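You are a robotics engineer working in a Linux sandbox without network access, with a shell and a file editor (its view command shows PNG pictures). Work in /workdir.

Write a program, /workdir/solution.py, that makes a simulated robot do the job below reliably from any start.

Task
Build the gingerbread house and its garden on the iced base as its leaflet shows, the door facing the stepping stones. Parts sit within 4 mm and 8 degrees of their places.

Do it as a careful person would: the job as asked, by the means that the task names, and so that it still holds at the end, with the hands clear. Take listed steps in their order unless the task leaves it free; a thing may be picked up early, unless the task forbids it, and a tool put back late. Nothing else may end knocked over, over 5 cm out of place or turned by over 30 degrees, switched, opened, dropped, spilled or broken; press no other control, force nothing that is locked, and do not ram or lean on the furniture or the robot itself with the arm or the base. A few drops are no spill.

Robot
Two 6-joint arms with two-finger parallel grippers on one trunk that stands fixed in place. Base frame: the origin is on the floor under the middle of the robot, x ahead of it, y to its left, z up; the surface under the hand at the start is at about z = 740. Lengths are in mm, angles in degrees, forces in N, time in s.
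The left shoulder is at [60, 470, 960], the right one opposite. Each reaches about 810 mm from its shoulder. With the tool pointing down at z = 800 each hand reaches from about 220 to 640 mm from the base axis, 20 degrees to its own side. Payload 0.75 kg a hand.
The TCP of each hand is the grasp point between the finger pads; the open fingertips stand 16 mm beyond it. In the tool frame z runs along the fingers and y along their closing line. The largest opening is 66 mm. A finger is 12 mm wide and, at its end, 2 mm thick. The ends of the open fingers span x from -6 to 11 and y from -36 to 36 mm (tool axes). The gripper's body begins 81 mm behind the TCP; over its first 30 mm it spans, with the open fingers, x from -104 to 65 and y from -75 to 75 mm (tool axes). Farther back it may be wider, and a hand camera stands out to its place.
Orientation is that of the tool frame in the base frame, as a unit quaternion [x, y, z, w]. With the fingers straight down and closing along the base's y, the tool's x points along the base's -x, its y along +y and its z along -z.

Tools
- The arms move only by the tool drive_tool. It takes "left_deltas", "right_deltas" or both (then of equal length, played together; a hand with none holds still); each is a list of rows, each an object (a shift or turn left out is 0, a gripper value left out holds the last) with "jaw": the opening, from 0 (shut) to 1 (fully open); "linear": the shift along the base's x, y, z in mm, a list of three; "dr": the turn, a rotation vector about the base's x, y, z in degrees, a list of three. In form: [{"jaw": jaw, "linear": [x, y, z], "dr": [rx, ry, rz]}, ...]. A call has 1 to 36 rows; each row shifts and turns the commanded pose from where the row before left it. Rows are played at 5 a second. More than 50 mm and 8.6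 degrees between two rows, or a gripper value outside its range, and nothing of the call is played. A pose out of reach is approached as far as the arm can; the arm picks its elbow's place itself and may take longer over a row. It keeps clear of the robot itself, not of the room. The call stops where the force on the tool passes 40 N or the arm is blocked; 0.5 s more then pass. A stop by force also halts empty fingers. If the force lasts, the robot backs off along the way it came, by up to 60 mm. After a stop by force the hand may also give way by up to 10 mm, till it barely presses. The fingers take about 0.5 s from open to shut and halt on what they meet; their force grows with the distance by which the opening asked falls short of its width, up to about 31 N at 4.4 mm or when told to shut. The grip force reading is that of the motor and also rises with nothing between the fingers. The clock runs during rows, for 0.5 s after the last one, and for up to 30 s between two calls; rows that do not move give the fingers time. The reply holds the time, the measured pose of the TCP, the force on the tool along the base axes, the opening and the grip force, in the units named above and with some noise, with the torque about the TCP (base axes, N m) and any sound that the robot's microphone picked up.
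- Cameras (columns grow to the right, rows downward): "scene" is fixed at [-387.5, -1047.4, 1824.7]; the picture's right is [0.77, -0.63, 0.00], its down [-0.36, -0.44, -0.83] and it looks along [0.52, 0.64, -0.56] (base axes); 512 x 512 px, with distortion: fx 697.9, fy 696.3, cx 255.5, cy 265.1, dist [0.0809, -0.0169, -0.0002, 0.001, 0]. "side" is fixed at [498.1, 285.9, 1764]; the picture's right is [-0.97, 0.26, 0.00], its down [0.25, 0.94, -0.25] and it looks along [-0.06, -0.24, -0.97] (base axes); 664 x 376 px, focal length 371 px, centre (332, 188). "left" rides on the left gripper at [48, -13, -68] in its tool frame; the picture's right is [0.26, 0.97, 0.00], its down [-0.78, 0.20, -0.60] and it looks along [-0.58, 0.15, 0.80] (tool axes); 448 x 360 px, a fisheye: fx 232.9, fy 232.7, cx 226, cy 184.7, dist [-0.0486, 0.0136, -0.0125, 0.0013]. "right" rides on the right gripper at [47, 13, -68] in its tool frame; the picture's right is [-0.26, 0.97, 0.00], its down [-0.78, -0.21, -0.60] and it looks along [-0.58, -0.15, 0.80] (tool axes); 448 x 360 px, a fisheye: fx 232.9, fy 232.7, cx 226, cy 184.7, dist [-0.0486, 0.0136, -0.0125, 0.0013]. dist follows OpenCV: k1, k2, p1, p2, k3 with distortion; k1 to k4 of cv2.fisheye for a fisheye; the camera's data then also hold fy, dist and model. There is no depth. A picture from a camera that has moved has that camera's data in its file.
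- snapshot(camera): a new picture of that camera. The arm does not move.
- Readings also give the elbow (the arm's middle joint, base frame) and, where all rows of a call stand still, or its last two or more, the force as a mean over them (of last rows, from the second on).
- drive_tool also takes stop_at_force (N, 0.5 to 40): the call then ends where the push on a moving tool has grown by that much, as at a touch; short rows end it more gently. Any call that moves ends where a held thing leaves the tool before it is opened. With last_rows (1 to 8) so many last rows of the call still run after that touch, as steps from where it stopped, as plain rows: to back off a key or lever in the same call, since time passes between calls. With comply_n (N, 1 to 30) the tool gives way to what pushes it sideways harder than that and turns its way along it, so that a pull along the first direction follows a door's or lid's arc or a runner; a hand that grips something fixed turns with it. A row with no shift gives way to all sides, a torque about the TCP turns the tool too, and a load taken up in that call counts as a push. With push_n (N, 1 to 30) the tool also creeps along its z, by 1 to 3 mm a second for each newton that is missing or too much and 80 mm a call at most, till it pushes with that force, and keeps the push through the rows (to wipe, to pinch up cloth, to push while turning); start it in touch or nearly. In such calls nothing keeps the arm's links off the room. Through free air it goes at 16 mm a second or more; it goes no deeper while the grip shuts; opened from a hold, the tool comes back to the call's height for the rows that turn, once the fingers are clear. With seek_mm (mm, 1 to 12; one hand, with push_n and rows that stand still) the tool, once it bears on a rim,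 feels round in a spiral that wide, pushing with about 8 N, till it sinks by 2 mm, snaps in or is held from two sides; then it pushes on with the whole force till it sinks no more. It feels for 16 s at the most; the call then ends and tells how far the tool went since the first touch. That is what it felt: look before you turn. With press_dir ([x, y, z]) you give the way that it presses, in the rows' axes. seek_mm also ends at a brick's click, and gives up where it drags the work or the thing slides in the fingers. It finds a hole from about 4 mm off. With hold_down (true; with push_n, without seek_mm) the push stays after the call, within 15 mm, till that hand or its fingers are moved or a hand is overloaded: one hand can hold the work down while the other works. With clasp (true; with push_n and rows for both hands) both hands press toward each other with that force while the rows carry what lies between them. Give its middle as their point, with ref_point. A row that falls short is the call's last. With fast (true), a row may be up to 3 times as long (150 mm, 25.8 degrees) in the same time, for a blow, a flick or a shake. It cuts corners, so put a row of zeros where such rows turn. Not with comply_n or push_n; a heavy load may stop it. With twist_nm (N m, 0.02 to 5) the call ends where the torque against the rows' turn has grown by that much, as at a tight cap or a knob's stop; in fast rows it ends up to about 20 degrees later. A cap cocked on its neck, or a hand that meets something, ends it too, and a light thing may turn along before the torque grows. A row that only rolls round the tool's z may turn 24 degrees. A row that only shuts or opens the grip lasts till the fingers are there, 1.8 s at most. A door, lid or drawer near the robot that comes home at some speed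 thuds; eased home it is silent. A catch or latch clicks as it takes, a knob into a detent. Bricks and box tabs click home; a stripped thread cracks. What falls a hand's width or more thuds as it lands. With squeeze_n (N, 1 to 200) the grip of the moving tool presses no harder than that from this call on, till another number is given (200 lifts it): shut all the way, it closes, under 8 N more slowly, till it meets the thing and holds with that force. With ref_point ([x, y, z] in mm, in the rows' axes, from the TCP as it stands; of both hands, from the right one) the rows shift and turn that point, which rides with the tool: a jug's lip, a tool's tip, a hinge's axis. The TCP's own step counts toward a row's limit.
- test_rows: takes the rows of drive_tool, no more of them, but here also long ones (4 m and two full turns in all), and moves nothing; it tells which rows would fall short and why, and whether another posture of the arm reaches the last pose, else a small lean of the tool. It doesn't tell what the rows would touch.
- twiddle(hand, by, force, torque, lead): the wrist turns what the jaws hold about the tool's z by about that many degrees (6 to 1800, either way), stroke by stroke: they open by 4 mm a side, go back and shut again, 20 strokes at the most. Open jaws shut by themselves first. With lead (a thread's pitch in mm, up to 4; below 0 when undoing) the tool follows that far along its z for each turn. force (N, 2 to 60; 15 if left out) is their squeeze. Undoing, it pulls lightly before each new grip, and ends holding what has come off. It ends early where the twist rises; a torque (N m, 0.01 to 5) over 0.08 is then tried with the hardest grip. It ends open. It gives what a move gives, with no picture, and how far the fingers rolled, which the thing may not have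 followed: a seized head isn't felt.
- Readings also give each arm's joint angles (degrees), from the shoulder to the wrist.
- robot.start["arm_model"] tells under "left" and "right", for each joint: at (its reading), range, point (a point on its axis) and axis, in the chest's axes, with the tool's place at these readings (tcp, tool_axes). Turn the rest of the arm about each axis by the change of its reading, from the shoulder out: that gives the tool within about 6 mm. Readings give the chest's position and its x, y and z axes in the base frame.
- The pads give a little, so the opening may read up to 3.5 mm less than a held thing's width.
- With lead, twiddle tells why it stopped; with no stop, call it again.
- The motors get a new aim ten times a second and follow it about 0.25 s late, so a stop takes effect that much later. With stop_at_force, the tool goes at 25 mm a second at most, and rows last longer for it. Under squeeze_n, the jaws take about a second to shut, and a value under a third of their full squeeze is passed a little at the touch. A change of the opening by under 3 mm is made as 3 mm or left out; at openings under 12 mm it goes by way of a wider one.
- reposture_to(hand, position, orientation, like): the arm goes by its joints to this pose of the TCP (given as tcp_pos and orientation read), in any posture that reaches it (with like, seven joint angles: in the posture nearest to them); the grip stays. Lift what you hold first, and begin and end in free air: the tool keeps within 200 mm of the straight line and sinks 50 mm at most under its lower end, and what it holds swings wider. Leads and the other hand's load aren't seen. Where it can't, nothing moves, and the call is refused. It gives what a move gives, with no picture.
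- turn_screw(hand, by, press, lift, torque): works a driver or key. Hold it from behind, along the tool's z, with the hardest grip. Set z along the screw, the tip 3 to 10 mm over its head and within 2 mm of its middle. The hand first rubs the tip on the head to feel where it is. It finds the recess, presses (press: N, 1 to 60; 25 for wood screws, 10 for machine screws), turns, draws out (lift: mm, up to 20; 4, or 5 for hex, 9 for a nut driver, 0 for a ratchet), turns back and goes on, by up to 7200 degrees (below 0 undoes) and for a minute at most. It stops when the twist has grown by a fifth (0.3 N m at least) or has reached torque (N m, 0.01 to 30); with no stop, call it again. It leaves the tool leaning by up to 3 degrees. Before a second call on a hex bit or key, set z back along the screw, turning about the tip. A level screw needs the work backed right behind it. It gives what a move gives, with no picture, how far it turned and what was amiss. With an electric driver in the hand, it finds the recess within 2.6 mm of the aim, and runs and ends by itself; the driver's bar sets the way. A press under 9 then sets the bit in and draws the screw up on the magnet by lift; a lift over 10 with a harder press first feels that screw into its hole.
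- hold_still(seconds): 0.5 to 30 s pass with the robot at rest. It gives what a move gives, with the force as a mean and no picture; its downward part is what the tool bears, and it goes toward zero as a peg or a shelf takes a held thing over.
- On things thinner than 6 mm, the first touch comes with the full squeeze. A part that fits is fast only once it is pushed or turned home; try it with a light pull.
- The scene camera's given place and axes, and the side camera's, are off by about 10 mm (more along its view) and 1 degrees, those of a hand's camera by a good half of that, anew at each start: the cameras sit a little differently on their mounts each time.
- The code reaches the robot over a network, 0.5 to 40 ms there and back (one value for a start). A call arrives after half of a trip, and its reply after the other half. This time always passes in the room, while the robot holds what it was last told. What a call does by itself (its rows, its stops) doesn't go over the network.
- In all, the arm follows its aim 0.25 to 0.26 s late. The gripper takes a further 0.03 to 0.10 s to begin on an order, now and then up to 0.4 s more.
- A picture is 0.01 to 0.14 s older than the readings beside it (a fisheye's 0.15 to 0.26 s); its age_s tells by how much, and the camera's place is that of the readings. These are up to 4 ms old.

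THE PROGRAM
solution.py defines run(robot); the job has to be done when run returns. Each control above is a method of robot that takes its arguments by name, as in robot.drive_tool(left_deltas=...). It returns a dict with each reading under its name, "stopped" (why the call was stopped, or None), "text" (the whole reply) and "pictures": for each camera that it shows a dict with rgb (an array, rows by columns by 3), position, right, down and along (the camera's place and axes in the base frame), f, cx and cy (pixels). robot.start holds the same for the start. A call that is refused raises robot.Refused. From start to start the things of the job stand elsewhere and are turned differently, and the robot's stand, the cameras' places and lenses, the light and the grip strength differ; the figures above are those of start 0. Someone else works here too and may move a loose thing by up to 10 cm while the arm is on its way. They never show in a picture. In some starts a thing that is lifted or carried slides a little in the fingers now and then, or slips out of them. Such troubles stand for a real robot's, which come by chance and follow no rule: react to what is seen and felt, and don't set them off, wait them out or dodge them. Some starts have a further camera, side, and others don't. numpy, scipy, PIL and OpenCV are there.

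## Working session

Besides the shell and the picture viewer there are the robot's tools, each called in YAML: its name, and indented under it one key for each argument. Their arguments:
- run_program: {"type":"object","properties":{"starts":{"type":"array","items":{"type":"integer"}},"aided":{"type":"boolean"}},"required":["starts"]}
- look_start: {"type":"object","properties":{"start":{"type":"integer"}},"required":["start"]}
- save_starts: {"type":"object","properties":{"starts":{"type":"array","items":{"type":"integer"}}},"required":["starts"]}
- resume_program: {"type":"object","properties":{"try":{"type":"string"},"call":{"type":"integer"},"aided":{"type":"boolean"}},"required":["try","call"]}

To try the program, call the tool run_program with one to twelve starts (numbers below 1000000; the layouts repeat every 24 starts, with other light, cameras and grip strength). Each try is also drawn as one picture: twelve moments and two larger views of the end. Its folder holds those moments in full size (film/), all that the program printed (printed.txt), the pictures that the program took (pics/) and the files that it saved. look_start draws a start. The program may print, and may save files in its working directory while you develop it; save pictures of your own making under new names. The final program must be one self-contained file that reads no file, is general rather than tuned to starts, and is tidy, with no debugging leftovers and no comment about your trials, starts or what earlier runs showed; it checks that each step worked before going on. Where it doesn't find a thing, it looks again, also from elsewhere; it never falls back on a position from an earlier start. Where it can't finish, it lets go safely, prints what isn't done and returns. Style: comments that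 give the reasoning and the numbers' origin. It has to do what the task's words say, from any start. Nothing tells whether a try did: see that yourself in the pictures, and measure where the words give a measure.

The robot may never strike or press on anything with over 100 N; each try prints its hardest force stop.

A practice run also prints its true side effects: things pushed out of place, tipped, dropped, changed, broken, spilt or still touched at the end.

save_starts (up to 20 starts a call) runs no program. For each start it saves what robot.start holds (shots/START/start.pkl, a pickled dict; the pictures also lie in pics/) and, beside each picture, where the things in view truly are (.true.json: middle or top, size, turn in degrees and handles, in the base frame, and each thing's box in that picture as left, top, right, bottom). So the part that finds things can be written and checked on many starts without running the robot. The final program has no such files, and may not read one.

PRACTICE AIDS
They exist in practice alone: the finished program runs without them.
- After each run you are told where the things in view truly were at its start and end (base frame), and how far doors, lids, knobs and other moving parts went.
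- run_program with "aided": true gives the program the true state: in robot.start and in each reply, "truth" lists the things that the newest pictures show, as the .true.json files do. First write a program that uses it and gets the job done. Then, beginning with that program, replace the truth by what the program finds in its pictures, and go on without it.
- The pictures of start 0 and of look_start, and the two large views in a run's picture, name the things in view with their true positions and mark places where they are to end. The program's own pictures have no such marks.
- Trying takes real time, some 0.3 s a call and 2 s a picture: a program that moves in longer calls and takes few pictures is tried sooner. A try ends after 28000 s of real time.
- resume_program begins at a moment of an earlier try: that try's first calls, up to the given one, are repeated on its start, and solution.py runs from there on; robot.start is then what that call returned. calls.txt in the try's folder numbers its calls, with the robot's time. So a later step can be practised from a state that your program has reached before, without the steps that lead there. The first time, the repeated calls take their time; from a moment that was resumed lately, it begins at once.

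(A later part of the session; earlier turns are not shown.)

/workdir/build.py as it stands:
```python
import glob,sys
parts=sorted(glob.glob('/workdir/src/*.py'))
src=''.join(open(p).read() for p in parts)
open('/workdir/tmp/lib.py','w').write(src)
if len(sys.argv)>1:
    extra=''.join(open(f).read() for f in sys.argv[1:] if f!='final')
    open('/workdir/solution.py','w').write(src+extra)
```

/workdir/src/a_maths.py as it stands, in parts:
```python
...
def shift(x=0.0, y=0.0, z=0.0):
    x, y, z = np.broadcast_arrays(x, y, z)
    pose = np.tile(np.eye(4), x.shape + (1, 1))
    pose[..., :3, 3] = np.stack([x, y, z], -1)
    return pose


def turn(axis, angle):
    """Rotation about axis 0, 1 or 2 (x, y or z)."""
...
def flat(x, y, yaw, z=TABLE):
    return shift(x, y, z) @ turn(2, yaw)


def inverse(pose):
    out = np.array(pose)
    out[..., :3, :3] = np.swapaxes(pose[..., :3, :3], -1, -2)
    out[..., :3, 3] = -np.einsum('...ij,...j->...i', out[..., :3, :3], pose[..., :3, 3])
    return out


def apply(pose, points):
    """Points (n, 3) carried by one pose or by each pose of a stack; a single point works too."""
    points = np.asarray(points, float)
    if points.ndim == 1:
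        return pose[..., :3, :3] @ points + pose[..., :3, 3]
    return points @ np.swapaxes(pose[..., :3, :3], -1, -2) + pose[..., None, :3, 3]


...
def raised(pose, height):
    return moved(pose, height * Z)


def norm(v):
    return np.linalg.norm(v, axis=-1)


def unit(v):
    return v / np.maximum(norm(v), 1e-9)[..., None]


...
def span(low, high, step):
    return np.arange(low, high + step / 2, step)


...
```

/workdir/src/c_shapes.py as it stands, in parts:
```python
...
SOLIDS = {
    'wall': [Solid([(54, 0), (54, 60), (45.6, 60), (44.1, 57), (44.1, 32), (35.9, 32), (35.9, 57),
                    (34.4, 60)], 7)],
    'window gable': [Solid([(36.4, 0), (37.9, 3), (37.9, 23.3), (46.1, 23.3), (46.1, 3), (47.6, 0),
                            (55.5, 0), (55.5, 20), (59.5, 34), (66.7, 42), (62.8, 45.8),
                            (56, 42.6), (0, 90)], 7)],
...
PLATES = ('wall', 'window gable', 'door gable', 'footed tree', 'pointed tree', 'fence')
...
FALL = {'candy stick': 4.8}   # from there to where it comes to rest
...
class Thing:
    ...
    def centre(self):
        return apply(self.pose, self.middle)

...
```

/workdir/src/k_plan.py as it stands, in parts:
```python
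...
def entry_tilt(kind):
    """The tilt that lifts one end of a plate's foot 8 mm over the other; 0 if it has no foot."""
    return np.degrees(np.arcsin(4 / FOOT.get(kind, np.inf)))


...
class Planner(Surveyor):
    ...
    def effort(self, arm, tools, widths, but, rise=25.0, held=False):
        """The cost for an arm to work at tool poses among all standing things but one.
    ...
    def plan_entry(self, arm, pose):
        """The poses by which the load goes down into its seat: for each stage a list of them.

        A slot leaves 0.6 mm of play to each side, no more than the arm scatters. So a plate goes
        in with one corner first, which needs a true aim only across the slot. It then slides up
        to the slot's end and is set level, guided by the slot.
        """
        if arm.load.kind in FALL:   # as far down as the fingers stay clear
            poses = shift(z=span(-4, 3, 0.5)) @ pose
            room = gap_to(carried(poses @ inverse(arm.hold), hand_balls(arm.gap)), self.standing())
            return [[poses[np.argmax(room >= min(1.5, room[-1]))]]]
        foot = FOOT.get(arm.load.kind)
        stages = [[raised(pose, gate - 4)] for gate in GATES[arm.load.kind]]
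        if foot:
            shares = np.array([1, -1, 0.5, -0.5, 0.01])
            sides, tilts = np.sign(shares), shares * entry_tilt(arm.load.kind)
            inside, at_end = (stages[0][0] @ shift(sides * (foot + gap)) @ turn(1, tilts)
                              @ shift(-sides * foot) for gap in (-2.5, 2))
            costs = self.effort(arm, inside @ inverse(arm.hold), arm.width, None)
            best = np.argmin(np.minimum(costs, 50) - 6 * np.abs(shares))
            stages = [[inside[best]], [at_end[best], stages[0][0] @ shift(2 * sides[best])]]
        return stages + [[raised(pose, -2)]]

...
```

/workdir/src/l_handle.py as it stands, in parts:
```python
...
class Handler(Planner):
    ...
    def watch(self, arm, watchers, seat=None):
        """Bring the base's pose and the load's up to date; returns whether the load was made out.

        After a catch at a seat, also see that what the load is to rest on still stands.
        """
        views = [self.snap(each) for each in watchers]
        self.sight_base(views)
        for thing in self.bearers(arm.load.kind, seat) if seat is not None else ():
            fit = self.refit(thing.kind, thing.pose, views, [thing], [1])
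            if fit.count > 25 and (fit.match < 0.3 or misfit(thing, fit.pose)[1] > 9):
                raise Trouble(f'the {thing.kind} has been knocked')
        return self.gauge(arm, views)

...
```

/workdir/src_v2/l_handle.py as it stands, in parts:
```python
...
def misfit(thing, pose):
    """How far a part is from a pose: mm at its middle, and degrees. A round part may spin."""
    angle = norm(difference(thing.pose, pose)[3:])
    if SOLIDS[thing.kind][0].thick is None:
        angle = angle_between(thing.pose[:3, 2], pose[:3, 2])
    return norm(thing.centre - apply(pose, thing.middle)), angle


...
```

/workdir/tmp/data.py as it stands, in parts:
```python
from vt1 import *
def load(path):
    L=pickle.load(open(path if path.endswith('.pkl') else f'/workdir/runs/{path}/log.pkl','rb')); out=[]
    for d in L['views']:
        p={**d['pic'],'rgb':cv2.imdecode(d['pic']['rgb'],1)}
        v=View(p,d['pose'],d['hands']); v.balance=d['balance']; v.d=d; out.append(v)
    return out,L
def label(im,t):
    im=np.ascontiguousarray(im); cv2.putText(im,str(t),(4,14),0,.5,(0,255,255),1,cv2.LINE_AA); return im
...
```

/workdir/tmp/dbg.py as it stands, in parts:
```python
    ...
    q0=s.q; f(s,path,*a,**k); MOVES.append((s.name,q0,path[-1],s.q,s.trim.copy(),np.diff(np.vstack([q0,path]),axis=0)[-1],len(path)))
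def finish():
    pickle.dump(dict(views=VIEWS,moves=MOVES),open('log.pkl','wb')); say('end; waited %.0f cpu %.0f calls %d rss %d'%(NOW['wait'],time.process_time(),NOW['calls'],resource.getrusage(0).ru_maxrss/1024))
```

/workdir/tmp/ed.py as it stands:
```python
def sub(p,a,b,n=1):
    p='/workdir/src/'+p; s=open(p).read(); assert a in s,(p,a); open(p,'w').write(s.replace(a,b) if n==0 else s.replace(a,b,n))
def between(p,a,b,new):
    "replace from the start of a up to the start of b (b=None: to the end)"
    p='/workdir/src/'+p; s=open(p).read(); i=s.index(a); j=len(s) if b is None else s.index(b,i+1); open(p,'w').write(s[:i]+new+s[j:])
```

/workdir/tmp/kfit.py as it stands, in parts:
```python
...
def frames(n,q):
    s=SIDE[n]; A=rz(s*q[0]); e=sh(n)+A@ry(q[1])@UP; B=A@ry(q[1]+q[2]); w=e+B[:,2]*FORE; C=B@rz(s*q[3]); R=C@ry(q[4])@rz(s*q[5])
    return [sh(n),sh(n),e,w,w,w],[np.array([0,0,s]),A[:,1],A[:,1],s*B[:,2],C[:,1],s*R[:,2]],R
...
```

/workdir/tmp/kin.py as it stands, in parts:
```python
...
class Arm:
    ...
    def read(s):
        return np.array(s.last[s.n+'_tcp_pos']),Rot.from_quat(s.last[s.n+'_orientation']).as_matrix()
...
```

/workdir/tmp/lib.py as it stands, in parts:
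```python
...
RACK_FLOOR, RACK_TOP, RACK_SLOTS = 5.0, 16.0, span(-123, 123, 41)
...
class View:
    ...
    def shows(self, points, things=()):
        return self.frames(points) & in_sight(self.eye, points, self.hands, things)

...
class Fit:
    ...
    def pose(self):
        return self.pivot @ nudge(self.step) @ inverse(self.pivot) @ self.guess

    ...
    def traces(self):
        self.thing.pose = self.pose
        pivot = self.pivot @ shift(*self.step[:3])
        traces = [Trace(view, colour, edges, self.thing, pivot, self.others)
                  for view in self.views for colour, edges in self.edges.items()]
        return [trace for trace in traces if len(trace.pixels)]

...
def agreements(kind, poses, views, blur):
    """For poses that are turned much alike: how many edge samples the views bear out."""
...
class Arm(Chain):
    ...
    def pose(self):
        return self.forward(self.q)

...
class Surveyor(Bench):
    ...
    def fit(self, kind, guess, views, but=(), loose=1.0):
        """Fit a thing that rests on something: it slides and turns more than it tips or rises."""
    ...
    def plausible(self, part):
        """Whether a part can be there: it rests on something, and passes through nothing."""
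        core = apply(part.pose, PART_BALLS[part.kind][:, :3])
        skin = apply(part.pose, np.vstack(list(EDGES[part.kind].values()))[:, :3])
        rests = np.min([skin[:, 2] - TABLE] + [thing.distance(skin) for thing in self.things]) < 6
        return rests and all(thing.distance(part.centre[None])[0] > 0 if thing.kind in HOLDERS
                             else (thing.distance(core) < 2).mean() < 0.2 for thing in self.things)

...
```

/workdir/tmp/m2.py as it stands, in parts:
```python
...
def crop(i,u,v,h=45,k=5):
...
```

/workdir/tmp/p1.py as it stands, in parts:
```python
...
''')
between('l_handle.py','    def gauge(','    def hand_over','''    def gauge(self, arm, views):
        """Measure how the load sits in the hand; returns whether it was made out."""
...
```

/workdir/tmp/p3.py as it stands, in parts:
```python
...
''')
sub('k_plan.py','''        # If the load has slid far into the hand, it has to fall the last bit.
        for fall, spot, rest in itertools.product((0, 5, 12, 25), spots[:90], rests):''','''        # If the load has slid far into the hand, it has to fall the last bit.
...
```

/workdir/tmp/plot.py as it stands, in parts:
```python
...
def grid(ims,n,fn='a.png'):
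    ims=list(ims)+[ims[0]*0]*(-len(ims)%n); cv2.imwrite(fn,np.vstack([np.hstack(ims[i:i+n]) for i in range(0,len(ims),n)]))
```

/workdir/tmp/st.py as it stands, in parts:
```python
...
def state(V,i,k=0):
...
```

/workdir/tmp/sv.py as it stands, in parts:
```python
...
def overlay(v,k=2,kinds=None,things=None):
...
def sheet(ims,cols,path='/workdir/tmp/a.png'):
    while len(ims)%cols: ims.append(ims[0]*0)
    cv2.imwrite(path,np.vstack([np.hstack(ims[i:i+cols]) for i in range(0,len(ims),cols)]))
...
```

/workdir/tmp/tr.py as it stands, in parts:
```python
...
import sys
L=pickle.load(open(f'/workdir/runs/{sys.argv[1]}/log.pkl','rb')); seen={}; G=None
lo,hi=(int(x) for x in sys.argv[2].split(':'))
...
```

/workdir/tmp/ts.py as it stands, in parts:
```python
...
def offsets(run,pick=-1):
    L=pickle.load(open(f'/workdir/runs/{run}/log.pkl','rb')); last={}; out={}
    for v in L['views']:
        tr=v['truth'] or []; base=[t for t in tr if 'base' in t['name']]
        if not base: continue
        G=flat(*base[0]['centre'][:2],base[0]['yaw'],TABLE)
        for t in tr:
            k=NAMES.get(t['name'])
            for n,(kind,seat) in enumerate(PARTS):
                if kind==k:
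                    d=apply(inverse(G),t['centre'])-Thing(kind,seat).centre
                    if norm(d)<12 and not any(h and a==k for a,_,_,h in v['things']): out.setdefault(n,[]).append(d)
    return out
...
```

```bash
cd /workdir && grep -E "fence|rack" runs/034_start128/note.txt | grep -v lower | sed -E 's/^\[ *[0-9]+ +([0-9]+) +([0-9]+)\]/\1 v\2/; s/ +/ /g; s/\[ /[/g; s/\.( |\])/\1/g' | cut -c1-120 | tail -32; sed -n 1,60p src/d_edges.py
```

```text
2171 v346 verify SEATED fence [238 30 767]m0.67 n107 [-1.3 -1.1 -0 -1 -0.1 -0.1]
2179 v347 inspect fence [254 177 764]m0.38 n78 [-1.2 -0.2 0.1 -1.2 -0.2 -0.3]
2198 v349 pick True fence [256 176 786] left tilt 1 gap 4.8 slack 36
2285 v372 verify SEATED fence [230 -96 767]m0.49 n98 [0.6 0.3 0.1 0.1 0.3 -0.7]
2296 v374 inspect TROUBLE the fence is no longer where it was [('inspect', 2569)]
2347 v383 follow rack [377 181 747]m0.80 n896 [0.5 -2.1 -1.6 0 -0 -0.3]
2364 v386 verify SEATED fence [231 -95 767]m0.60 n147 [0.6 0.3 -0.1 -0.1 0.1 -0.1]
2364 v386 verify SEATED fence [237 30 767]m0.82 n46 [-0.3 -0.7 -0 -0.1 -0.5 0.2]
2398 v391 inspect fence [337 126 764]m0.39 n136 [-0.5 0 -0.1 0 -0.4 0 ]
2415 v392 pick TROUBLE the fence was missed [('pick', 2227), ('close_on', 2194)]
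2468 v402 follow rack [377 181 747]m0.79 n1296 [0.3 -2 -1.2 -0 0 -0.7]
2490 v405 verify SEATED fence [231 -95 767]m0.60 n121 [0.4 0.3 -0.7 -0.1 -0 -0 ]
2490 v405 verify SEATED fence [238 29 767]m0.67 n116 [-0.4 -0.2 -0.1 0.5 -0 -0.2]
2508 v407 inspect fence [337 133 763]m0.40 n128 [-1.5 -0.3 1.1 -0.4 0.1 -0 ]
2527 v408 pick TROUBLE the fence was missed [('pick', 2227), ('close_on', 2194)]
2578 v418 follow rack [377 181 747]m0.85 n1779 [-0 -1.6 -0.8 0 0 -0.4]
2597 v421 verify SEATED fence [231 -95 767]m0.61 n120 [0.4 0.6 -0.3 0.8 0.1 0 ]
2597 v421 verify SEATED fence [237 30 767]m0.67 n94 [-0.3 -0.7 -0.1 -0.2 -0.4 -0 ]
2633 v425 inspect fence [253 243 764]m0.69 n124 [-8.4 -0.1 1.3 2 -0.3 1.1]
2649 v427 pick True fence [253 243 788] left tilt 20 gap 5.1 slack 47
2691 v438 verify SEATED fence [227 -157 767]m0.61 n120 [0.6 -1 0.2 -1.7 0.1 0.7]
2711 v439 drag rack [397 174 747] [159.69 0.01 -0 ]
2719 v441 find_holder rack [398 173 747] 2
2736 v442 drag rack [414 165 747] [138.65 8.26 0 ]
2745 v444 find_holder rack [414 166 746] 1
2762 v445 drag rack [428 160 746] [122.71 15.01 0 ]
2770 v447 find_holder rack [427 162 746] -1
2786 v450 verify SEATED fence [228 -159 767]m0.62 n112 [-0.1 -0.2 0.3 -0.1 0.1 0.6]
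2786 v450 verify SEATED fence [232 -97 767]m0.68 n132 [0.7 0.6 -0.1 0.4 -0.1 0 ]
2786 v450 verify SEATED fence [239 28 767]m0.75 n91 [-0.1 -0.8 0.1 -0.1 -0.2 0 ]
2807 v451 drag rack [552 194 746] [109.45 18.93 0 ]
2814 v453 find_holder rack [549 189 746] -4


# ---------------------------------------------------------------------------------------------
# The edges by which each kind shows in a picture
# ---------------------------------------------------------------------------------------------
# An edge sample is a row of ten numbers: a point, two unit vectors and a bevel. On a solid the
# vectors are the normals of the faces that meet there, and the sample shows where the camera sees
# just one of them. With PAINTED for its bevel it lies on a face: the vectors are that face's
# normal and the way out of the coloured patch.
PAINTED = -1.0


def samples(points, first, second, bevel=0.0):
    points, first, second = (a.reshape(-1, 3) for a in np.broadcast_arrays(points, first, second))
    return np.c_[points, first, second, np.full(len(points), bevel)]


def placed(pose, edges):
    first, second = (edges[:, k:k + 3] @ pose[:3, :3].T for k in (3, 6))
    return np.c_[apply(pose, edges[:, :3]), first, second, edges[:, 9]]


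def solid_edges(solid, step=3.5, bevel=0.0):
    if solid.thick:
        loop = np.vstack([solid.outline, solid.outline[:1]])
        points, normals = (np.insert(a, 1, 0, axis=1) for a in along(loop, step))
        corners, sides = np.insert(solid.outline, 1, 0, axis=1), along(loop, 1e6)[1]
        sides = np.insert(sides, 1, 0, axis=1)
        return np.vstack([row for side in (Y, -Y) for row in (
            samples(points + side * solid.thick / 2, normals, side, bevel),
            samples(corners + side * solid.thick / 5, sides, np.roll(sides, 1, axis=0)))])

    def spun(flat_points, offset=0.0):
        return apply(turn(2, span(0, 345, 15) + offset), np.insert(flat_points, 1, 0, axis=1))

    points, normals = along(solid.half, step)
    sides = np.vstack([[0, -1], along(solid.half, 1e6)[1], [0, 1]])
    rims = solid.half[:, 0] > 2
    return np.vstack([samples(spun(points), spun(normals, -7.5), spun(normals, 7.5)),
                      samples(*(spun(a[rims]) for a in (solid.half, sides[:-1], sides[1:])))])


def opening_edges(corners, height, step):
    """The rim of a slot, hole or stone in a level face whose colour lies outside it."""
    points, normals = along(np.vstack([corners, corners[:1]]), step)
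    return samples(np.insert(points, 2, height, axis=1), Z, -np.insert(normals, 2, 0, axis=1), PAINTED)


def slot_edges(x, y, length, width, height):
    corners = np.array([(1, -1), (1, 1), (-1, 1), (-1, -1)]) * [length / 2, width / 2] + [x, y]
    return opening_edges(corners, height, 4.0 if max(length, width) < 60 else 7.0)


def hole_edges(x, y, radius, height):
    corners = apply(turn(2, span(0, 324, 36)), X * radius / np.cos(np.radians(18)))[:, :2]
    return opening_edges(corners + [x, y], height, 1e6)


def top_edges(solid, step):
    edges = solid_edges(solid, step)
```

```bash
cd /workdir && sed -n 60,146p src/d_edges.py; grep -E "drag|find_holder|STOP" runs/034_start128/note.txt | cut -c1-130; for k in 130 133; do grep -E "drag|find_holder" runs/034_start$k/note.txt | cut -c1-100 | tail -4; done
```

```text
    edges = solid_edges(solid, step)
    return edges[edges[:, 2] > solid.half[:, 1].max() - 0.1]


def roof_edges():
    """The plate, the meringue, and four rows of six arcs of icing that bulge toward the eave."""
    plate, _, knob = SOLIDS['roof']
    row, arc, phase = grid(span(-27.8, 20.2, 16), 18.33 * span(-2.5, 2.5, 1),
                           (-0.35, -0.12, 0.12, 0.35))
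    points = np.c_[row + 9.6 * np.cos(np.pi * phase), arc + 18.33 * phase, 0 * row + 8.8]
    out = unit(np.c_[0 * row + 18.33, 9.6 * np.pi * np.sin(np.pi * phase), 0 * row])
    icing = np.vstack([samples(points + 1.3 * side * out, Z, side * out, PAINTED)
                       for side in (1, -1)] + [placed(shift(*KNOB), solid_edges(knob, 4.4))])
    return {'ginger': placed(shift(*plate.at), solid_edges(plate, 7, 0.6)),
            'sugar': icing[knob.distance(icing[:, :3] + 0.5 * icing[:, 3:6]) > -0.2]}


def lollipop_edges():
    edges = solid_edges(SOLIDS['lollipop'][0], 2.0)
    return {'orange': edges[edges[:, 2] > 1 - BALL_RADIUS],
            'paper': edges[edges[:, 2] < -BALL_RADIUS - 1]}


def on_both_faces(points, out, relief):
    points, out = (np.insert(a, 1, 0, axis=1) for a in (points, out))
    return np.vstack([samples(points + relief * side, side, out, PAINTED) for side in (Y, -Y)])


def dot_edges(height=62.0, radius=5.5, relief=3.7):
    """The round sweet on a gable, whose colour tells the two gables apart."""
    out = apply(turn(2, span(0, 345, 15)), X)[:, :2]
    return on_both_faces(radius * out + [0, height], out, relief)


def icing_edges(lines, half=1.0, relief=3.5, step=7.0):
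    """Lines of icing, 2 mm wide, on a plate; each stands for its mirror image too."""
    points, out = map(np.vstack, zip(*(along(np.array(line, float), step) for line in lines)))
    points, out = (np.vstack([a, (a * [-1, 1])[points[:, 0] > 0]]) for a in (points, out))
    return np.vstack([on_both_faces(points + half * side * out, side * out, relief)
                      for side in (1, -1)])


def window(x, z, half):
    """The bars of a window, each in two halves; those left of the part's middle are left out."""
    rows = [[(x + k * half, z + j * half) for k in (-1, 0, 1) if x + k * half >= 0]
            for j in (-1, 0, 1)]
    return rows + list(zip(*rows))


def leaflet_edges():
    """The card's foot and the lower half of its two sides."""
    face, slant = unit(np.array([-270.0, 0, 125])), unit(np.array([125.0, 0, 270]))
    sides = [samples(span(5, 150, 10)[:, None] * slant - 125 * X + 210 * out, face, out, PAINTED)
             for out in (Y, -Y)]
    return np.vstack([samples(span(-200, 200, 20)[:, None] * Y - 125 * X + Z, face, -slant, PAINTED),
                      *sides])


RACK_FLOOR, RACK_TOP, RACK_SLOTS = 5.0, 16.0, span(-123, 123, 41)
EDGES = {kind: {colour: solid_edges(SOLIDS[kind][0], step, 0.6)} for kind, colour, step in (
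    ('wall', 'ginger', 5), ('window gable', 'ginger', 5),
    ('footed tree', 'green', 3.5), ('pointed tree', 'green', 3.5), ('fence', 'cocoa', 3.5),
    ('stem', 'cream', 2.5), ('cap', 'red', 2.5))}
EAVES = [(35, 53.9), (0, 82.9)]
EDGES['door gable'] = {
    'ginger': np.array([edge for edge in EDGES['window gable']['ginger'] if norm(edge[:3]) > 14]),
    'red': dot_edges(),
    'sugar': icing_edges([EAVES, [(16, 3), (16, 28), (13.6, 37.4), (7.8, 43.5), (0, 46)]])}
EDGES['window gable'].update(green=dot_edges(), sugar=icing_edges([EAVES] + window(0, 28, 12)))
EDGES['wall']['sugar'] = icing_edges(window(16, 35, 9))
EDGES['fence']['sugar'] = icing_edges([[(0, 15.8), (22, 15.8)]], 1.1, 3.1, 4.0)
EDGES['leaflet'] = {'sugar': leaflet_edges()}
EDGES['lollipop'] = lollipop_edges()
EDGES['roof'] = roof_edges()
EDGES['candy stick'] = {'red': np.vstack([   # bands of 10 mm, red and white by turns
    solid_edges(Solid([(4.5, z - 5), (4.5, z + 5)])) for z in span(-50, 50, 20)])}
EDGES['base'] = {'white': np.vstack([top_edges(SOLIDS['base'][1], 12)]
                                    + [slot_edges(*slot, BASE_TOP) for slot in SLOTS]
                                    + [hole_edges(*hole, BASE_TOP) for hole in HOLES + STONES])}
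EDGES['rack'] = {'wood': np.vstack([top_edges(SOLIDS['rack'][0], 14)] + [
    slot_edges(x, 0, 8.2, 186, RACK_TOP) for x in RACK_SLOTS])}
# The block is nearly of the table's colour; its holes and the sweets on it make it stand out.
EDGES['block'] = {
    'wood': np.vstack([solid_edges(SOLIDS['block'][0], 9)] + [
        hole_edges(-18, y, radius, 20) for y, radius in ((69, 2.8), (23, 2.8), (-23, 4.4))]),
    'red': np.vstack([placed(shift(27.5, 0, 24.5) @ turn(0, 90), EDGES['candy stick']['red']),
                      placed(shift(-18, -68, 20), EDGES['cap']['red'])])}
[ 407  250  33] drag rack [376. 180. 747.] [-160.    0.   -0.]
[ 415  260  35] find_holder rack [377. 181. 747.] 2
[ 530  380  44] drag base [303. -71. 748.] [-240.    0.   -0.]
[ 576  437  50] find_holder base [313. -71. 748.] -93
[1545 1241 198] STOP stopped in row 1 (right hand): the held thing left the tool; the commanded pose is now the measured one
[1552 1244 198] STOP stopped in row 7 (right hand): the force on the tool passed its limit at 40 N (the readings are from after th
[1558 1248 198] STOP stopped in row 7 (left hand): the force on the tool passed its limit at 40 N (the readings are from after the
[1913 1479 231] STOP stopped in row 1 (right hand): the held thing left the tool; the commanded pose is now the measured one
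[1923 1482 231] STOP stopped in row 8 (right hand): the force on the tool passed its limit at 40 N (the readings are from after th
[1932 1487 231] STOP stopped in row 11 (left hand): the force on the tool passed its limit at 40 N (the readings are from after th
[3388 2707 439] STOP stopped in row 1 (left hand): the force on the tool passed its limit at 40 N (the readings are from after the
[3390 2711 439] drag rack [397. 174. 747.] [159.69   0.01  -0.  ]
[3397 2719 441] find_holder rack [398. 173. 747.] 2
[3411 2732 442] STOP stopped in row 1 (left hand): the force on the tool passed its limit at 40 N (the readings are from after the
[3414 2736 442] drag rack [414. 165. 747.] [138.65   8.26   0.  ]
[3420 2745 444] find_holder rack [414. 166. 746.] 1
[3434 2758 445] STOP stopped in row 1 (left hand): the force on the tool passed its limit at 40 N (the readings are from after the
[3438 2762 445] drag rack [428. 160. 746.] [122.71  15.01   0.  ]
[3445 2770 447] find_holder rack [427. 162. 746.] -1
[3481 2807 451] drag rack [552. 194. 746.] [109.45  18.93   0.  ]
[3487 2814 453] find_holder rack [549. 189. 746.] -4
[ 400  280  35] drag base [312. -31. 748.] [-200.   40.   -0.]
[ 438  331  41] find_holder base [330. -30. 748.] -95
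[ 429  309  38] drag base [348. -27. 750.] [-180.   20.   -0.]
[ 462  352  44] find_holder base [351. -25. 750.] 178
[2482 1828 341] drag rack [541. 219. 746.] [141.2    1.64   0.  ]
[2487 1835 343] find_holder rack [539. 205. 745.] -13
```

View /workdir/runs/034_start128/film.png

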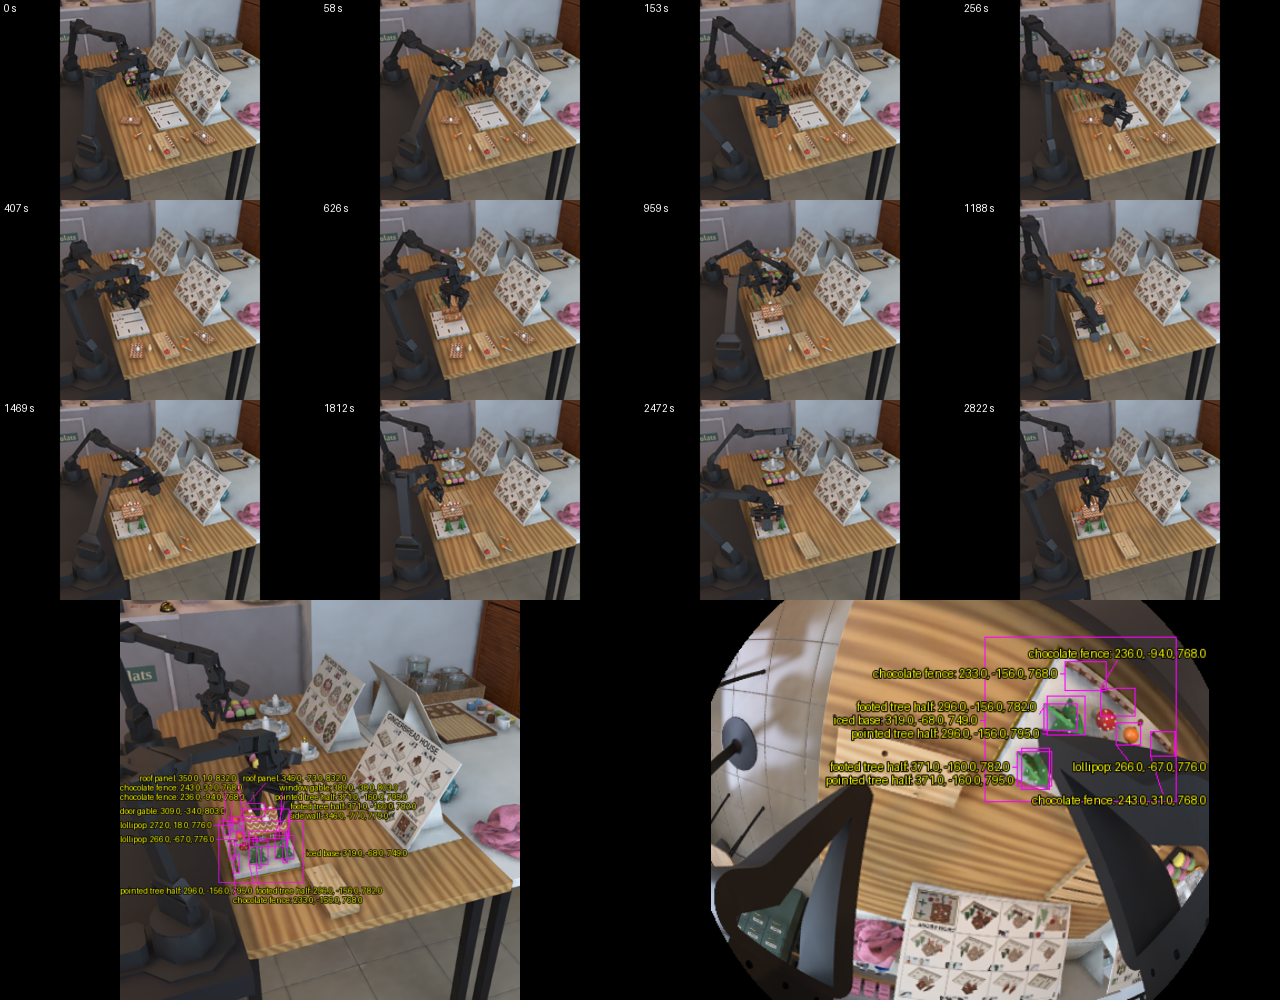

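```bash
cd /workdir && cat > tmp/p.py <<'EOF'
import sys,re; sys.path.insert(0,'tmp')
from ed import *
def rep(p,a,b):
    s=open(p).read(); assert a in s,(p,a); open(p,'w').write(s.replace(a,b))
rep('tmp/dbg.py',"def finish():\n    pickle.dump(dict(views=VIEWS,moves=MOVES),open('log.pkl','wb')); ","""DONE=[0,0]
def dump():
    while DONE[0]<len(VIEWS):
        a,b=DONE[0],min(DONE[0]+90,len(VIEWS)); pickle.dump(dict(views=VIEWS[a:b],moves=MOVES[DONE[1]:]),open('log_%04d.pkl'%a,'wb')); DONE[:]=b,len(MOVES); VIEWS[a:b]=[0]*(b-a)
def finish():
    dump(); """)
rep('tmp/e16.py',"    pickle.dump(dict(views=VIEWS,moves=MOVES),open('log.pkl','wb'))\n","    if len(VIEWS)-DONE[0]>60: dump()\n")
rep('tmp/data.py',"def load(path):\n    L=pickle.load(open(path if path.endswith('.pkl') else f'/workdir/runs/{path}/log.pkl','rb')); out=[]","""import glob
def raw(run):
    P=[pickle.load(open(f,'rb')) for f in sorted(glob.glob(f'/workdir/runs/{run}/log*.pkl'))]
    return {k:sum((p[k] for p in P),[]) for k in ('views','moves')}
def load(path):
    L=raw(path); out=[]""")
rep('tmp/ts.py',"pickle.load(open(f'/workdir/runs/{run}/log.pkl','rb'))","raw(run)")
rep('tmp/tr.py',"pickle.load(open(f'/workdir/runs/{sys.argv[1]}/log.pkl','rb'))","raw(sys.argv[1])")

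sub('k_plan.py','''        if arm.load.kind in FALL:   # as far down as the fingers stay clear
            poses = shift(z=span(-4, 3, 0.5)) @ pose''','''        if arm.load.kind in FALL:   # if it or a finger bore on the roofs, it would prise them apart
            poses = shift(z=span(-0.5, 3, 0.5)) @ pose''')
between('k_plan.py','            shares = np.array([1, -1, 0.5, -0.5, 0.01])','        return stages + [[raised(pose, -2)]]','''            shares = np.array([1, -1, 0.5, -0.5, 0])
            corners, tilts = np.sign(shares) * foot, turn(1, shares * entry_tilt(arm.load.kind))
            inside, at_end = (stages[0][0] @ shift(corners + shares * gap) @ tilts @ shift(-corners)
                              for gap in (-2.5, 2))
            costs = self.effort(arm, inside @ inverse(arm.hold), arm.width, None)
            best = np.argmin(np.minimum(costs, 50) - 6 * np.abs(shares))
            stages = [[inside[best]], [at_end[best], stages[0][0] @ shift(2 * shares[best])]]
''')
sub('l_handle.py','''            if fit.count > 25 and (fit.match < 0.3 or misfit(thing, fit.pose)[1] > 9):''','''            if fit.count > 60 and fit.match > 0.5 and misfit(thing, fit.pose)[1] > 9:''')
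EOF
python3 tmp/p.py; python3 build.py; cd tmp; cat > t.py <<'EOF'
from st import *
import sys
def shares(fit):
    out={}
    for tr in fit.traces():
        off,sure=tr.offsets(1.5); out.setdefault(tr.colour,[]).extend(np.minimum(2*sure,1)*(np.abs(off)<1))
    return ' '.join('%s %.2f/%d'%(c[0],np.mean(h),len(h)) for c,h in sorted(out.items()))
for run in sys.argv[1:]:
    V,L=load(run); i=next(i for i,v in enumerate(V) if sum(t[0]=='stem' for t in v.d['things']))
    b=state(V,i,int(run[-3:])); views=V[8:i]
    fences=[t for t in b.things if t.kind=='fence']
    for f in fences: b.things.remove(f)
    res=[]
    for slot in RACK_SLOTS:
        line = apply(b.rack.pose, np.c_[[slot] * 9, span(-88, 88, 22), [45] * 9])
        def worth(view):
            ways = view.eye - line
            facing = np.minimum(np.abs(unit(ways) @ b.rack.pose[:3, 0]), 0.55)
            return view.shows(line, b.things) @ (facing / norm(ways) ** 2)
        if len(res)==0:
            keep=[t for t in b.things if t.kind not in PLATES]; 
        best = sorted(views, key=worth)[-4:]
        kind='fence'; room = 96 - SOLIDS[kind][0].size[0]
        places, leans = grid(span(-room, room, 2), (-9, 0, 9))
        poses = b.rack.pose @ flat(slot, places, 90, RACK_FLOOR) @ turn(0, leans)
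        scores = agreements(kind, poses, best, 2)
        while scores.max() > 2.4 * len(best):
            peak = scores.argmax(); sc=scores[peak]
            scores[np.abs(places - places[peak]) < (100 - room) * 0.6] = 0
            f=b.fit(kind, poses[peak], best)
            if b.plausible(f.thing) and f.match>.3: res.append('%s slot %d m%.2f n%d %s'%('TRUE' if min(norm(f.thing.centre-t.centre) for t in fences)<5 else 'fake',slot,f.match,f.count,shares(f)))
    print(run,*res,sep='\n  ')
EOF
python3 t.py 035_start128 035_start124 035_start125 035_start105 2>&1 | tail -40
```

```text
Traceback (most recent call last):
  File "/workdir/tmp/t.py", line 9, in <module>
    V,L=load(run); i=next(i for i,v in enumerate(V) if sum(t[0]=='stem' for t in v.d['things']))
                     ~~~~^^^^^^^^^^^^^^^^^^^^^^^^^^^^^^^^^^^^^^^^^^^^^^^^^^^^^^^^^^^^^^^^^^^^^^^
StopIteration
```

```bash
cd /workdir/tmp && grep -E "prepare|confirm" ../runs/035_start128/note.txt | cut -c1-200; sed -i "s/sum(t\[0\]=='stem' for t in v.d\['things'\]))/sum(t[0]=='roof' for t in v.d['things']))/" t.py; python3 t.py 035_start128 035_start124 035_start125 035_start105 2>&1 | tail -40
```

```text
[ 181  181  26] confirm roof [330. -51. 757.] 0.7 True m0.94 n238 [-0.4 -0.3 -0.2  0.  -0.2 -0. ] 1
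[ 191  190  27] confirm roof [ 667. -348.  755.] 0.58 True m0.95 n238 [-0.1  0.4  0.2  0.8 -0.5 -0.1] 1
[ 204  199  28] confirm candy stick [ 469. -335.  761.] 0.79 True m0.81 n138 [-0.1  0.  -0.6 -0.2 -0.1  0.1] 1
[ 215  208  29] confirm lollipop [ 330. -199.  747.] 0.75 True m0.98 n83 [ 0.1  0.6 -0.  -1.2  3.7 -0. ] 1
[ 230  222  31] confirm lollipop [ 560. -320.  746.] 0.6 True m0.87 n168 [0.3 0.5 0.  8.3 0.1 1.6] 2
[ 237  229  32] confirm cap [ 424. -404.  765.] 0.82 True m0.88 n24 [-0.1  0.7 -0.6 -0.  -0.1  0. ] 1
[ 256  250  36] confirm stem [ 353. -343.  761.] 0.56 False m0.57 n130 [-0.  -0.1  0.1 -0.4  0.   1.1] 2
[ 271  265  38] confirm stem [ 376. -347.  747.] 0.34 False m0.00 n0 [0. 0. 0. 0. 0. 0.] 2
[ 279  276  40] confirm stem [ 763. -506.  749.] 0.33 False m0.21 n169 [ 3.1  0.1  0.7 -0.7 -0.6  6.9] 2
[ 291  290  42] confirm stem [ 449. -411.  778.] 0.33 False m0.69 n80 [ 1.1 -1.7 -3.4  0.3  0.4 -0.6] 2
[ 305  303  44] confirm stem [ 473. -404.  768.] 0.36 False m0.48 n134 [-0.4 -0.5  0.5  2.1  0.3 -0.6] 2
[ 313  313  46] confirm stem [514. 139. 770.] 0.31 False m0.33 n110 [ 0.6  2.3  1.4 -1.5  0.7  2.9] 2
[ 317  313  46] prepare missing ['stem'] ['base [547. -75. 748.]', 'leaflet [830. -38. 875.]', 'rack [537. 181. 747.]', 'block [ 442. -335.  748.]', 'roof [330. -51. 756.]', 'roof [ 667. -348.  755.]'
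035_start128
  TRUE slot -123 m0.49 n264 c 0.58/190 s 0.21/78
  TRUE slot -123 m0.42 n312 c 0.52/216 s 0.26/96
  fake slot -123 m0.37 n259 c 0.47/175 s 0.16/84
  fake slot 123 m0.31 n56 c 0.30/56
035_start124
  TRUE slot -123 m0.44 n275 c 0.52/203 s 0.23/72
  TRUE slot -123 m0.53 n235 c 0.60/166 s 0.34/69
  TRUE slot -123 m0.38 n222 c 0.43/148 s 0.26/72
  fake slot -123 m0.32 n260 c 0.38/189 s 0.17/72
  fake slot -123 m0.30 n273 c 0.34/199 s 0.19/72
  fake slot -123 m0.34 n256 c 0.36/185 s 0.26/71
035_start125
  TRUE slot -123 m0.53 n212 c 0.56/189 s 0.27/24
  TRUE slot -123 m0.45 n203 c 0.47/178 s 0.31/24
  fake slot -123 m0.36 n212 c 0.38/189 s 0.23/24
  TRUE slot -123 m0.46 n189 c 0.50/160 s 0.25/24
  fake slot -123 m0.31 n199 c 0.32/176 s 0.22/24
  fake slot -123 m0.33 n206 c 0.34/182 s 0.32/24
035_start105
  TRUE slot -123 m0.56 n280 c 0.58/208 s 0.50/72
  TRUE slot -123 m0.55 n260 c 0.65/187 s 0.32/68
  TRUE slot -123 m0.48 n294 c 0.57/198 s 0.27/90
  fake slot -123 m0.38 n296 c 0.41/204 s 0.32/96
  fake slot -123 m0.33 n265 c 0.38/193 s 0.20/73
  fake slot -123 m0.41 n292 c 0.42/200 s 0.32/93
```

```bash
cd /workdir/tmp && sed -n '/^SOLIDS/,/^PLATES/p' ../src/c_shapes.py | grep -n -i -A3 fence; cat > t2.py <<'EOF'
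from st import *
ims=[]
for run in ('035_start128','035_start124'):
    V,L=load(run); i=next(i for i,v in enumerate(V) if sum(t[0]=='roof' for t in v.d['things']))
    b=state(V,i,int(run[-3:])); c=apply(b.rack.pose,[-123,0,25])
    print([t.centre.round() for t in b.things if t.kind=='fence'],[t['centre'] for v in V[:i] for t in v.d['truth'] or [] if 'fence' in t['name']][:3])
    vs=sorted(range(8,i),key=lambda k:norm(V[k].eye-c)+500*(not V[k].frames(c[None])[0]))[:3]
    for k in vs: ims.append(label(crop(V[k],overlay(V[k],2.4,['fence'],b.things),c,2.4,240),k))
sheet(ims,3)
EOF
python3 t2.py
```

```text
11:    'fence': [Solid([(25, 0), (25, 32), (19.35, 38), (13.7, 32), (13.7, 21), (5.65, 21),
12-                     (5.65, 32), (0, 38)], 6)],
13-    # A roof's plate, the pad under it that fits between the gables, and the meringue on top.
14-    'roof': [box(73, 120, 6.7, 1.8 * Z), box(50, 69, 1.8),
--
29:PLATES = ('wall', 'window gable', 'door gable', 'footed tree', 'pointed tree', 'fence')
[array([415., 115., 764.]), array([415., 181., 764.]), array([413., 235., 763.])] [[415.0, 251.0, 764.0], [416.0, 185.0, 764.0], [417.0, 119.0, 764.0]]
[array([424., 234., 763.]), array([414., 299., 763.]), array([404., 365., 762.])] [[405.0, 364.0, 764.0], [415.0, 299.0, 764.0], [425.0, 234.0, 764.0]]
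```

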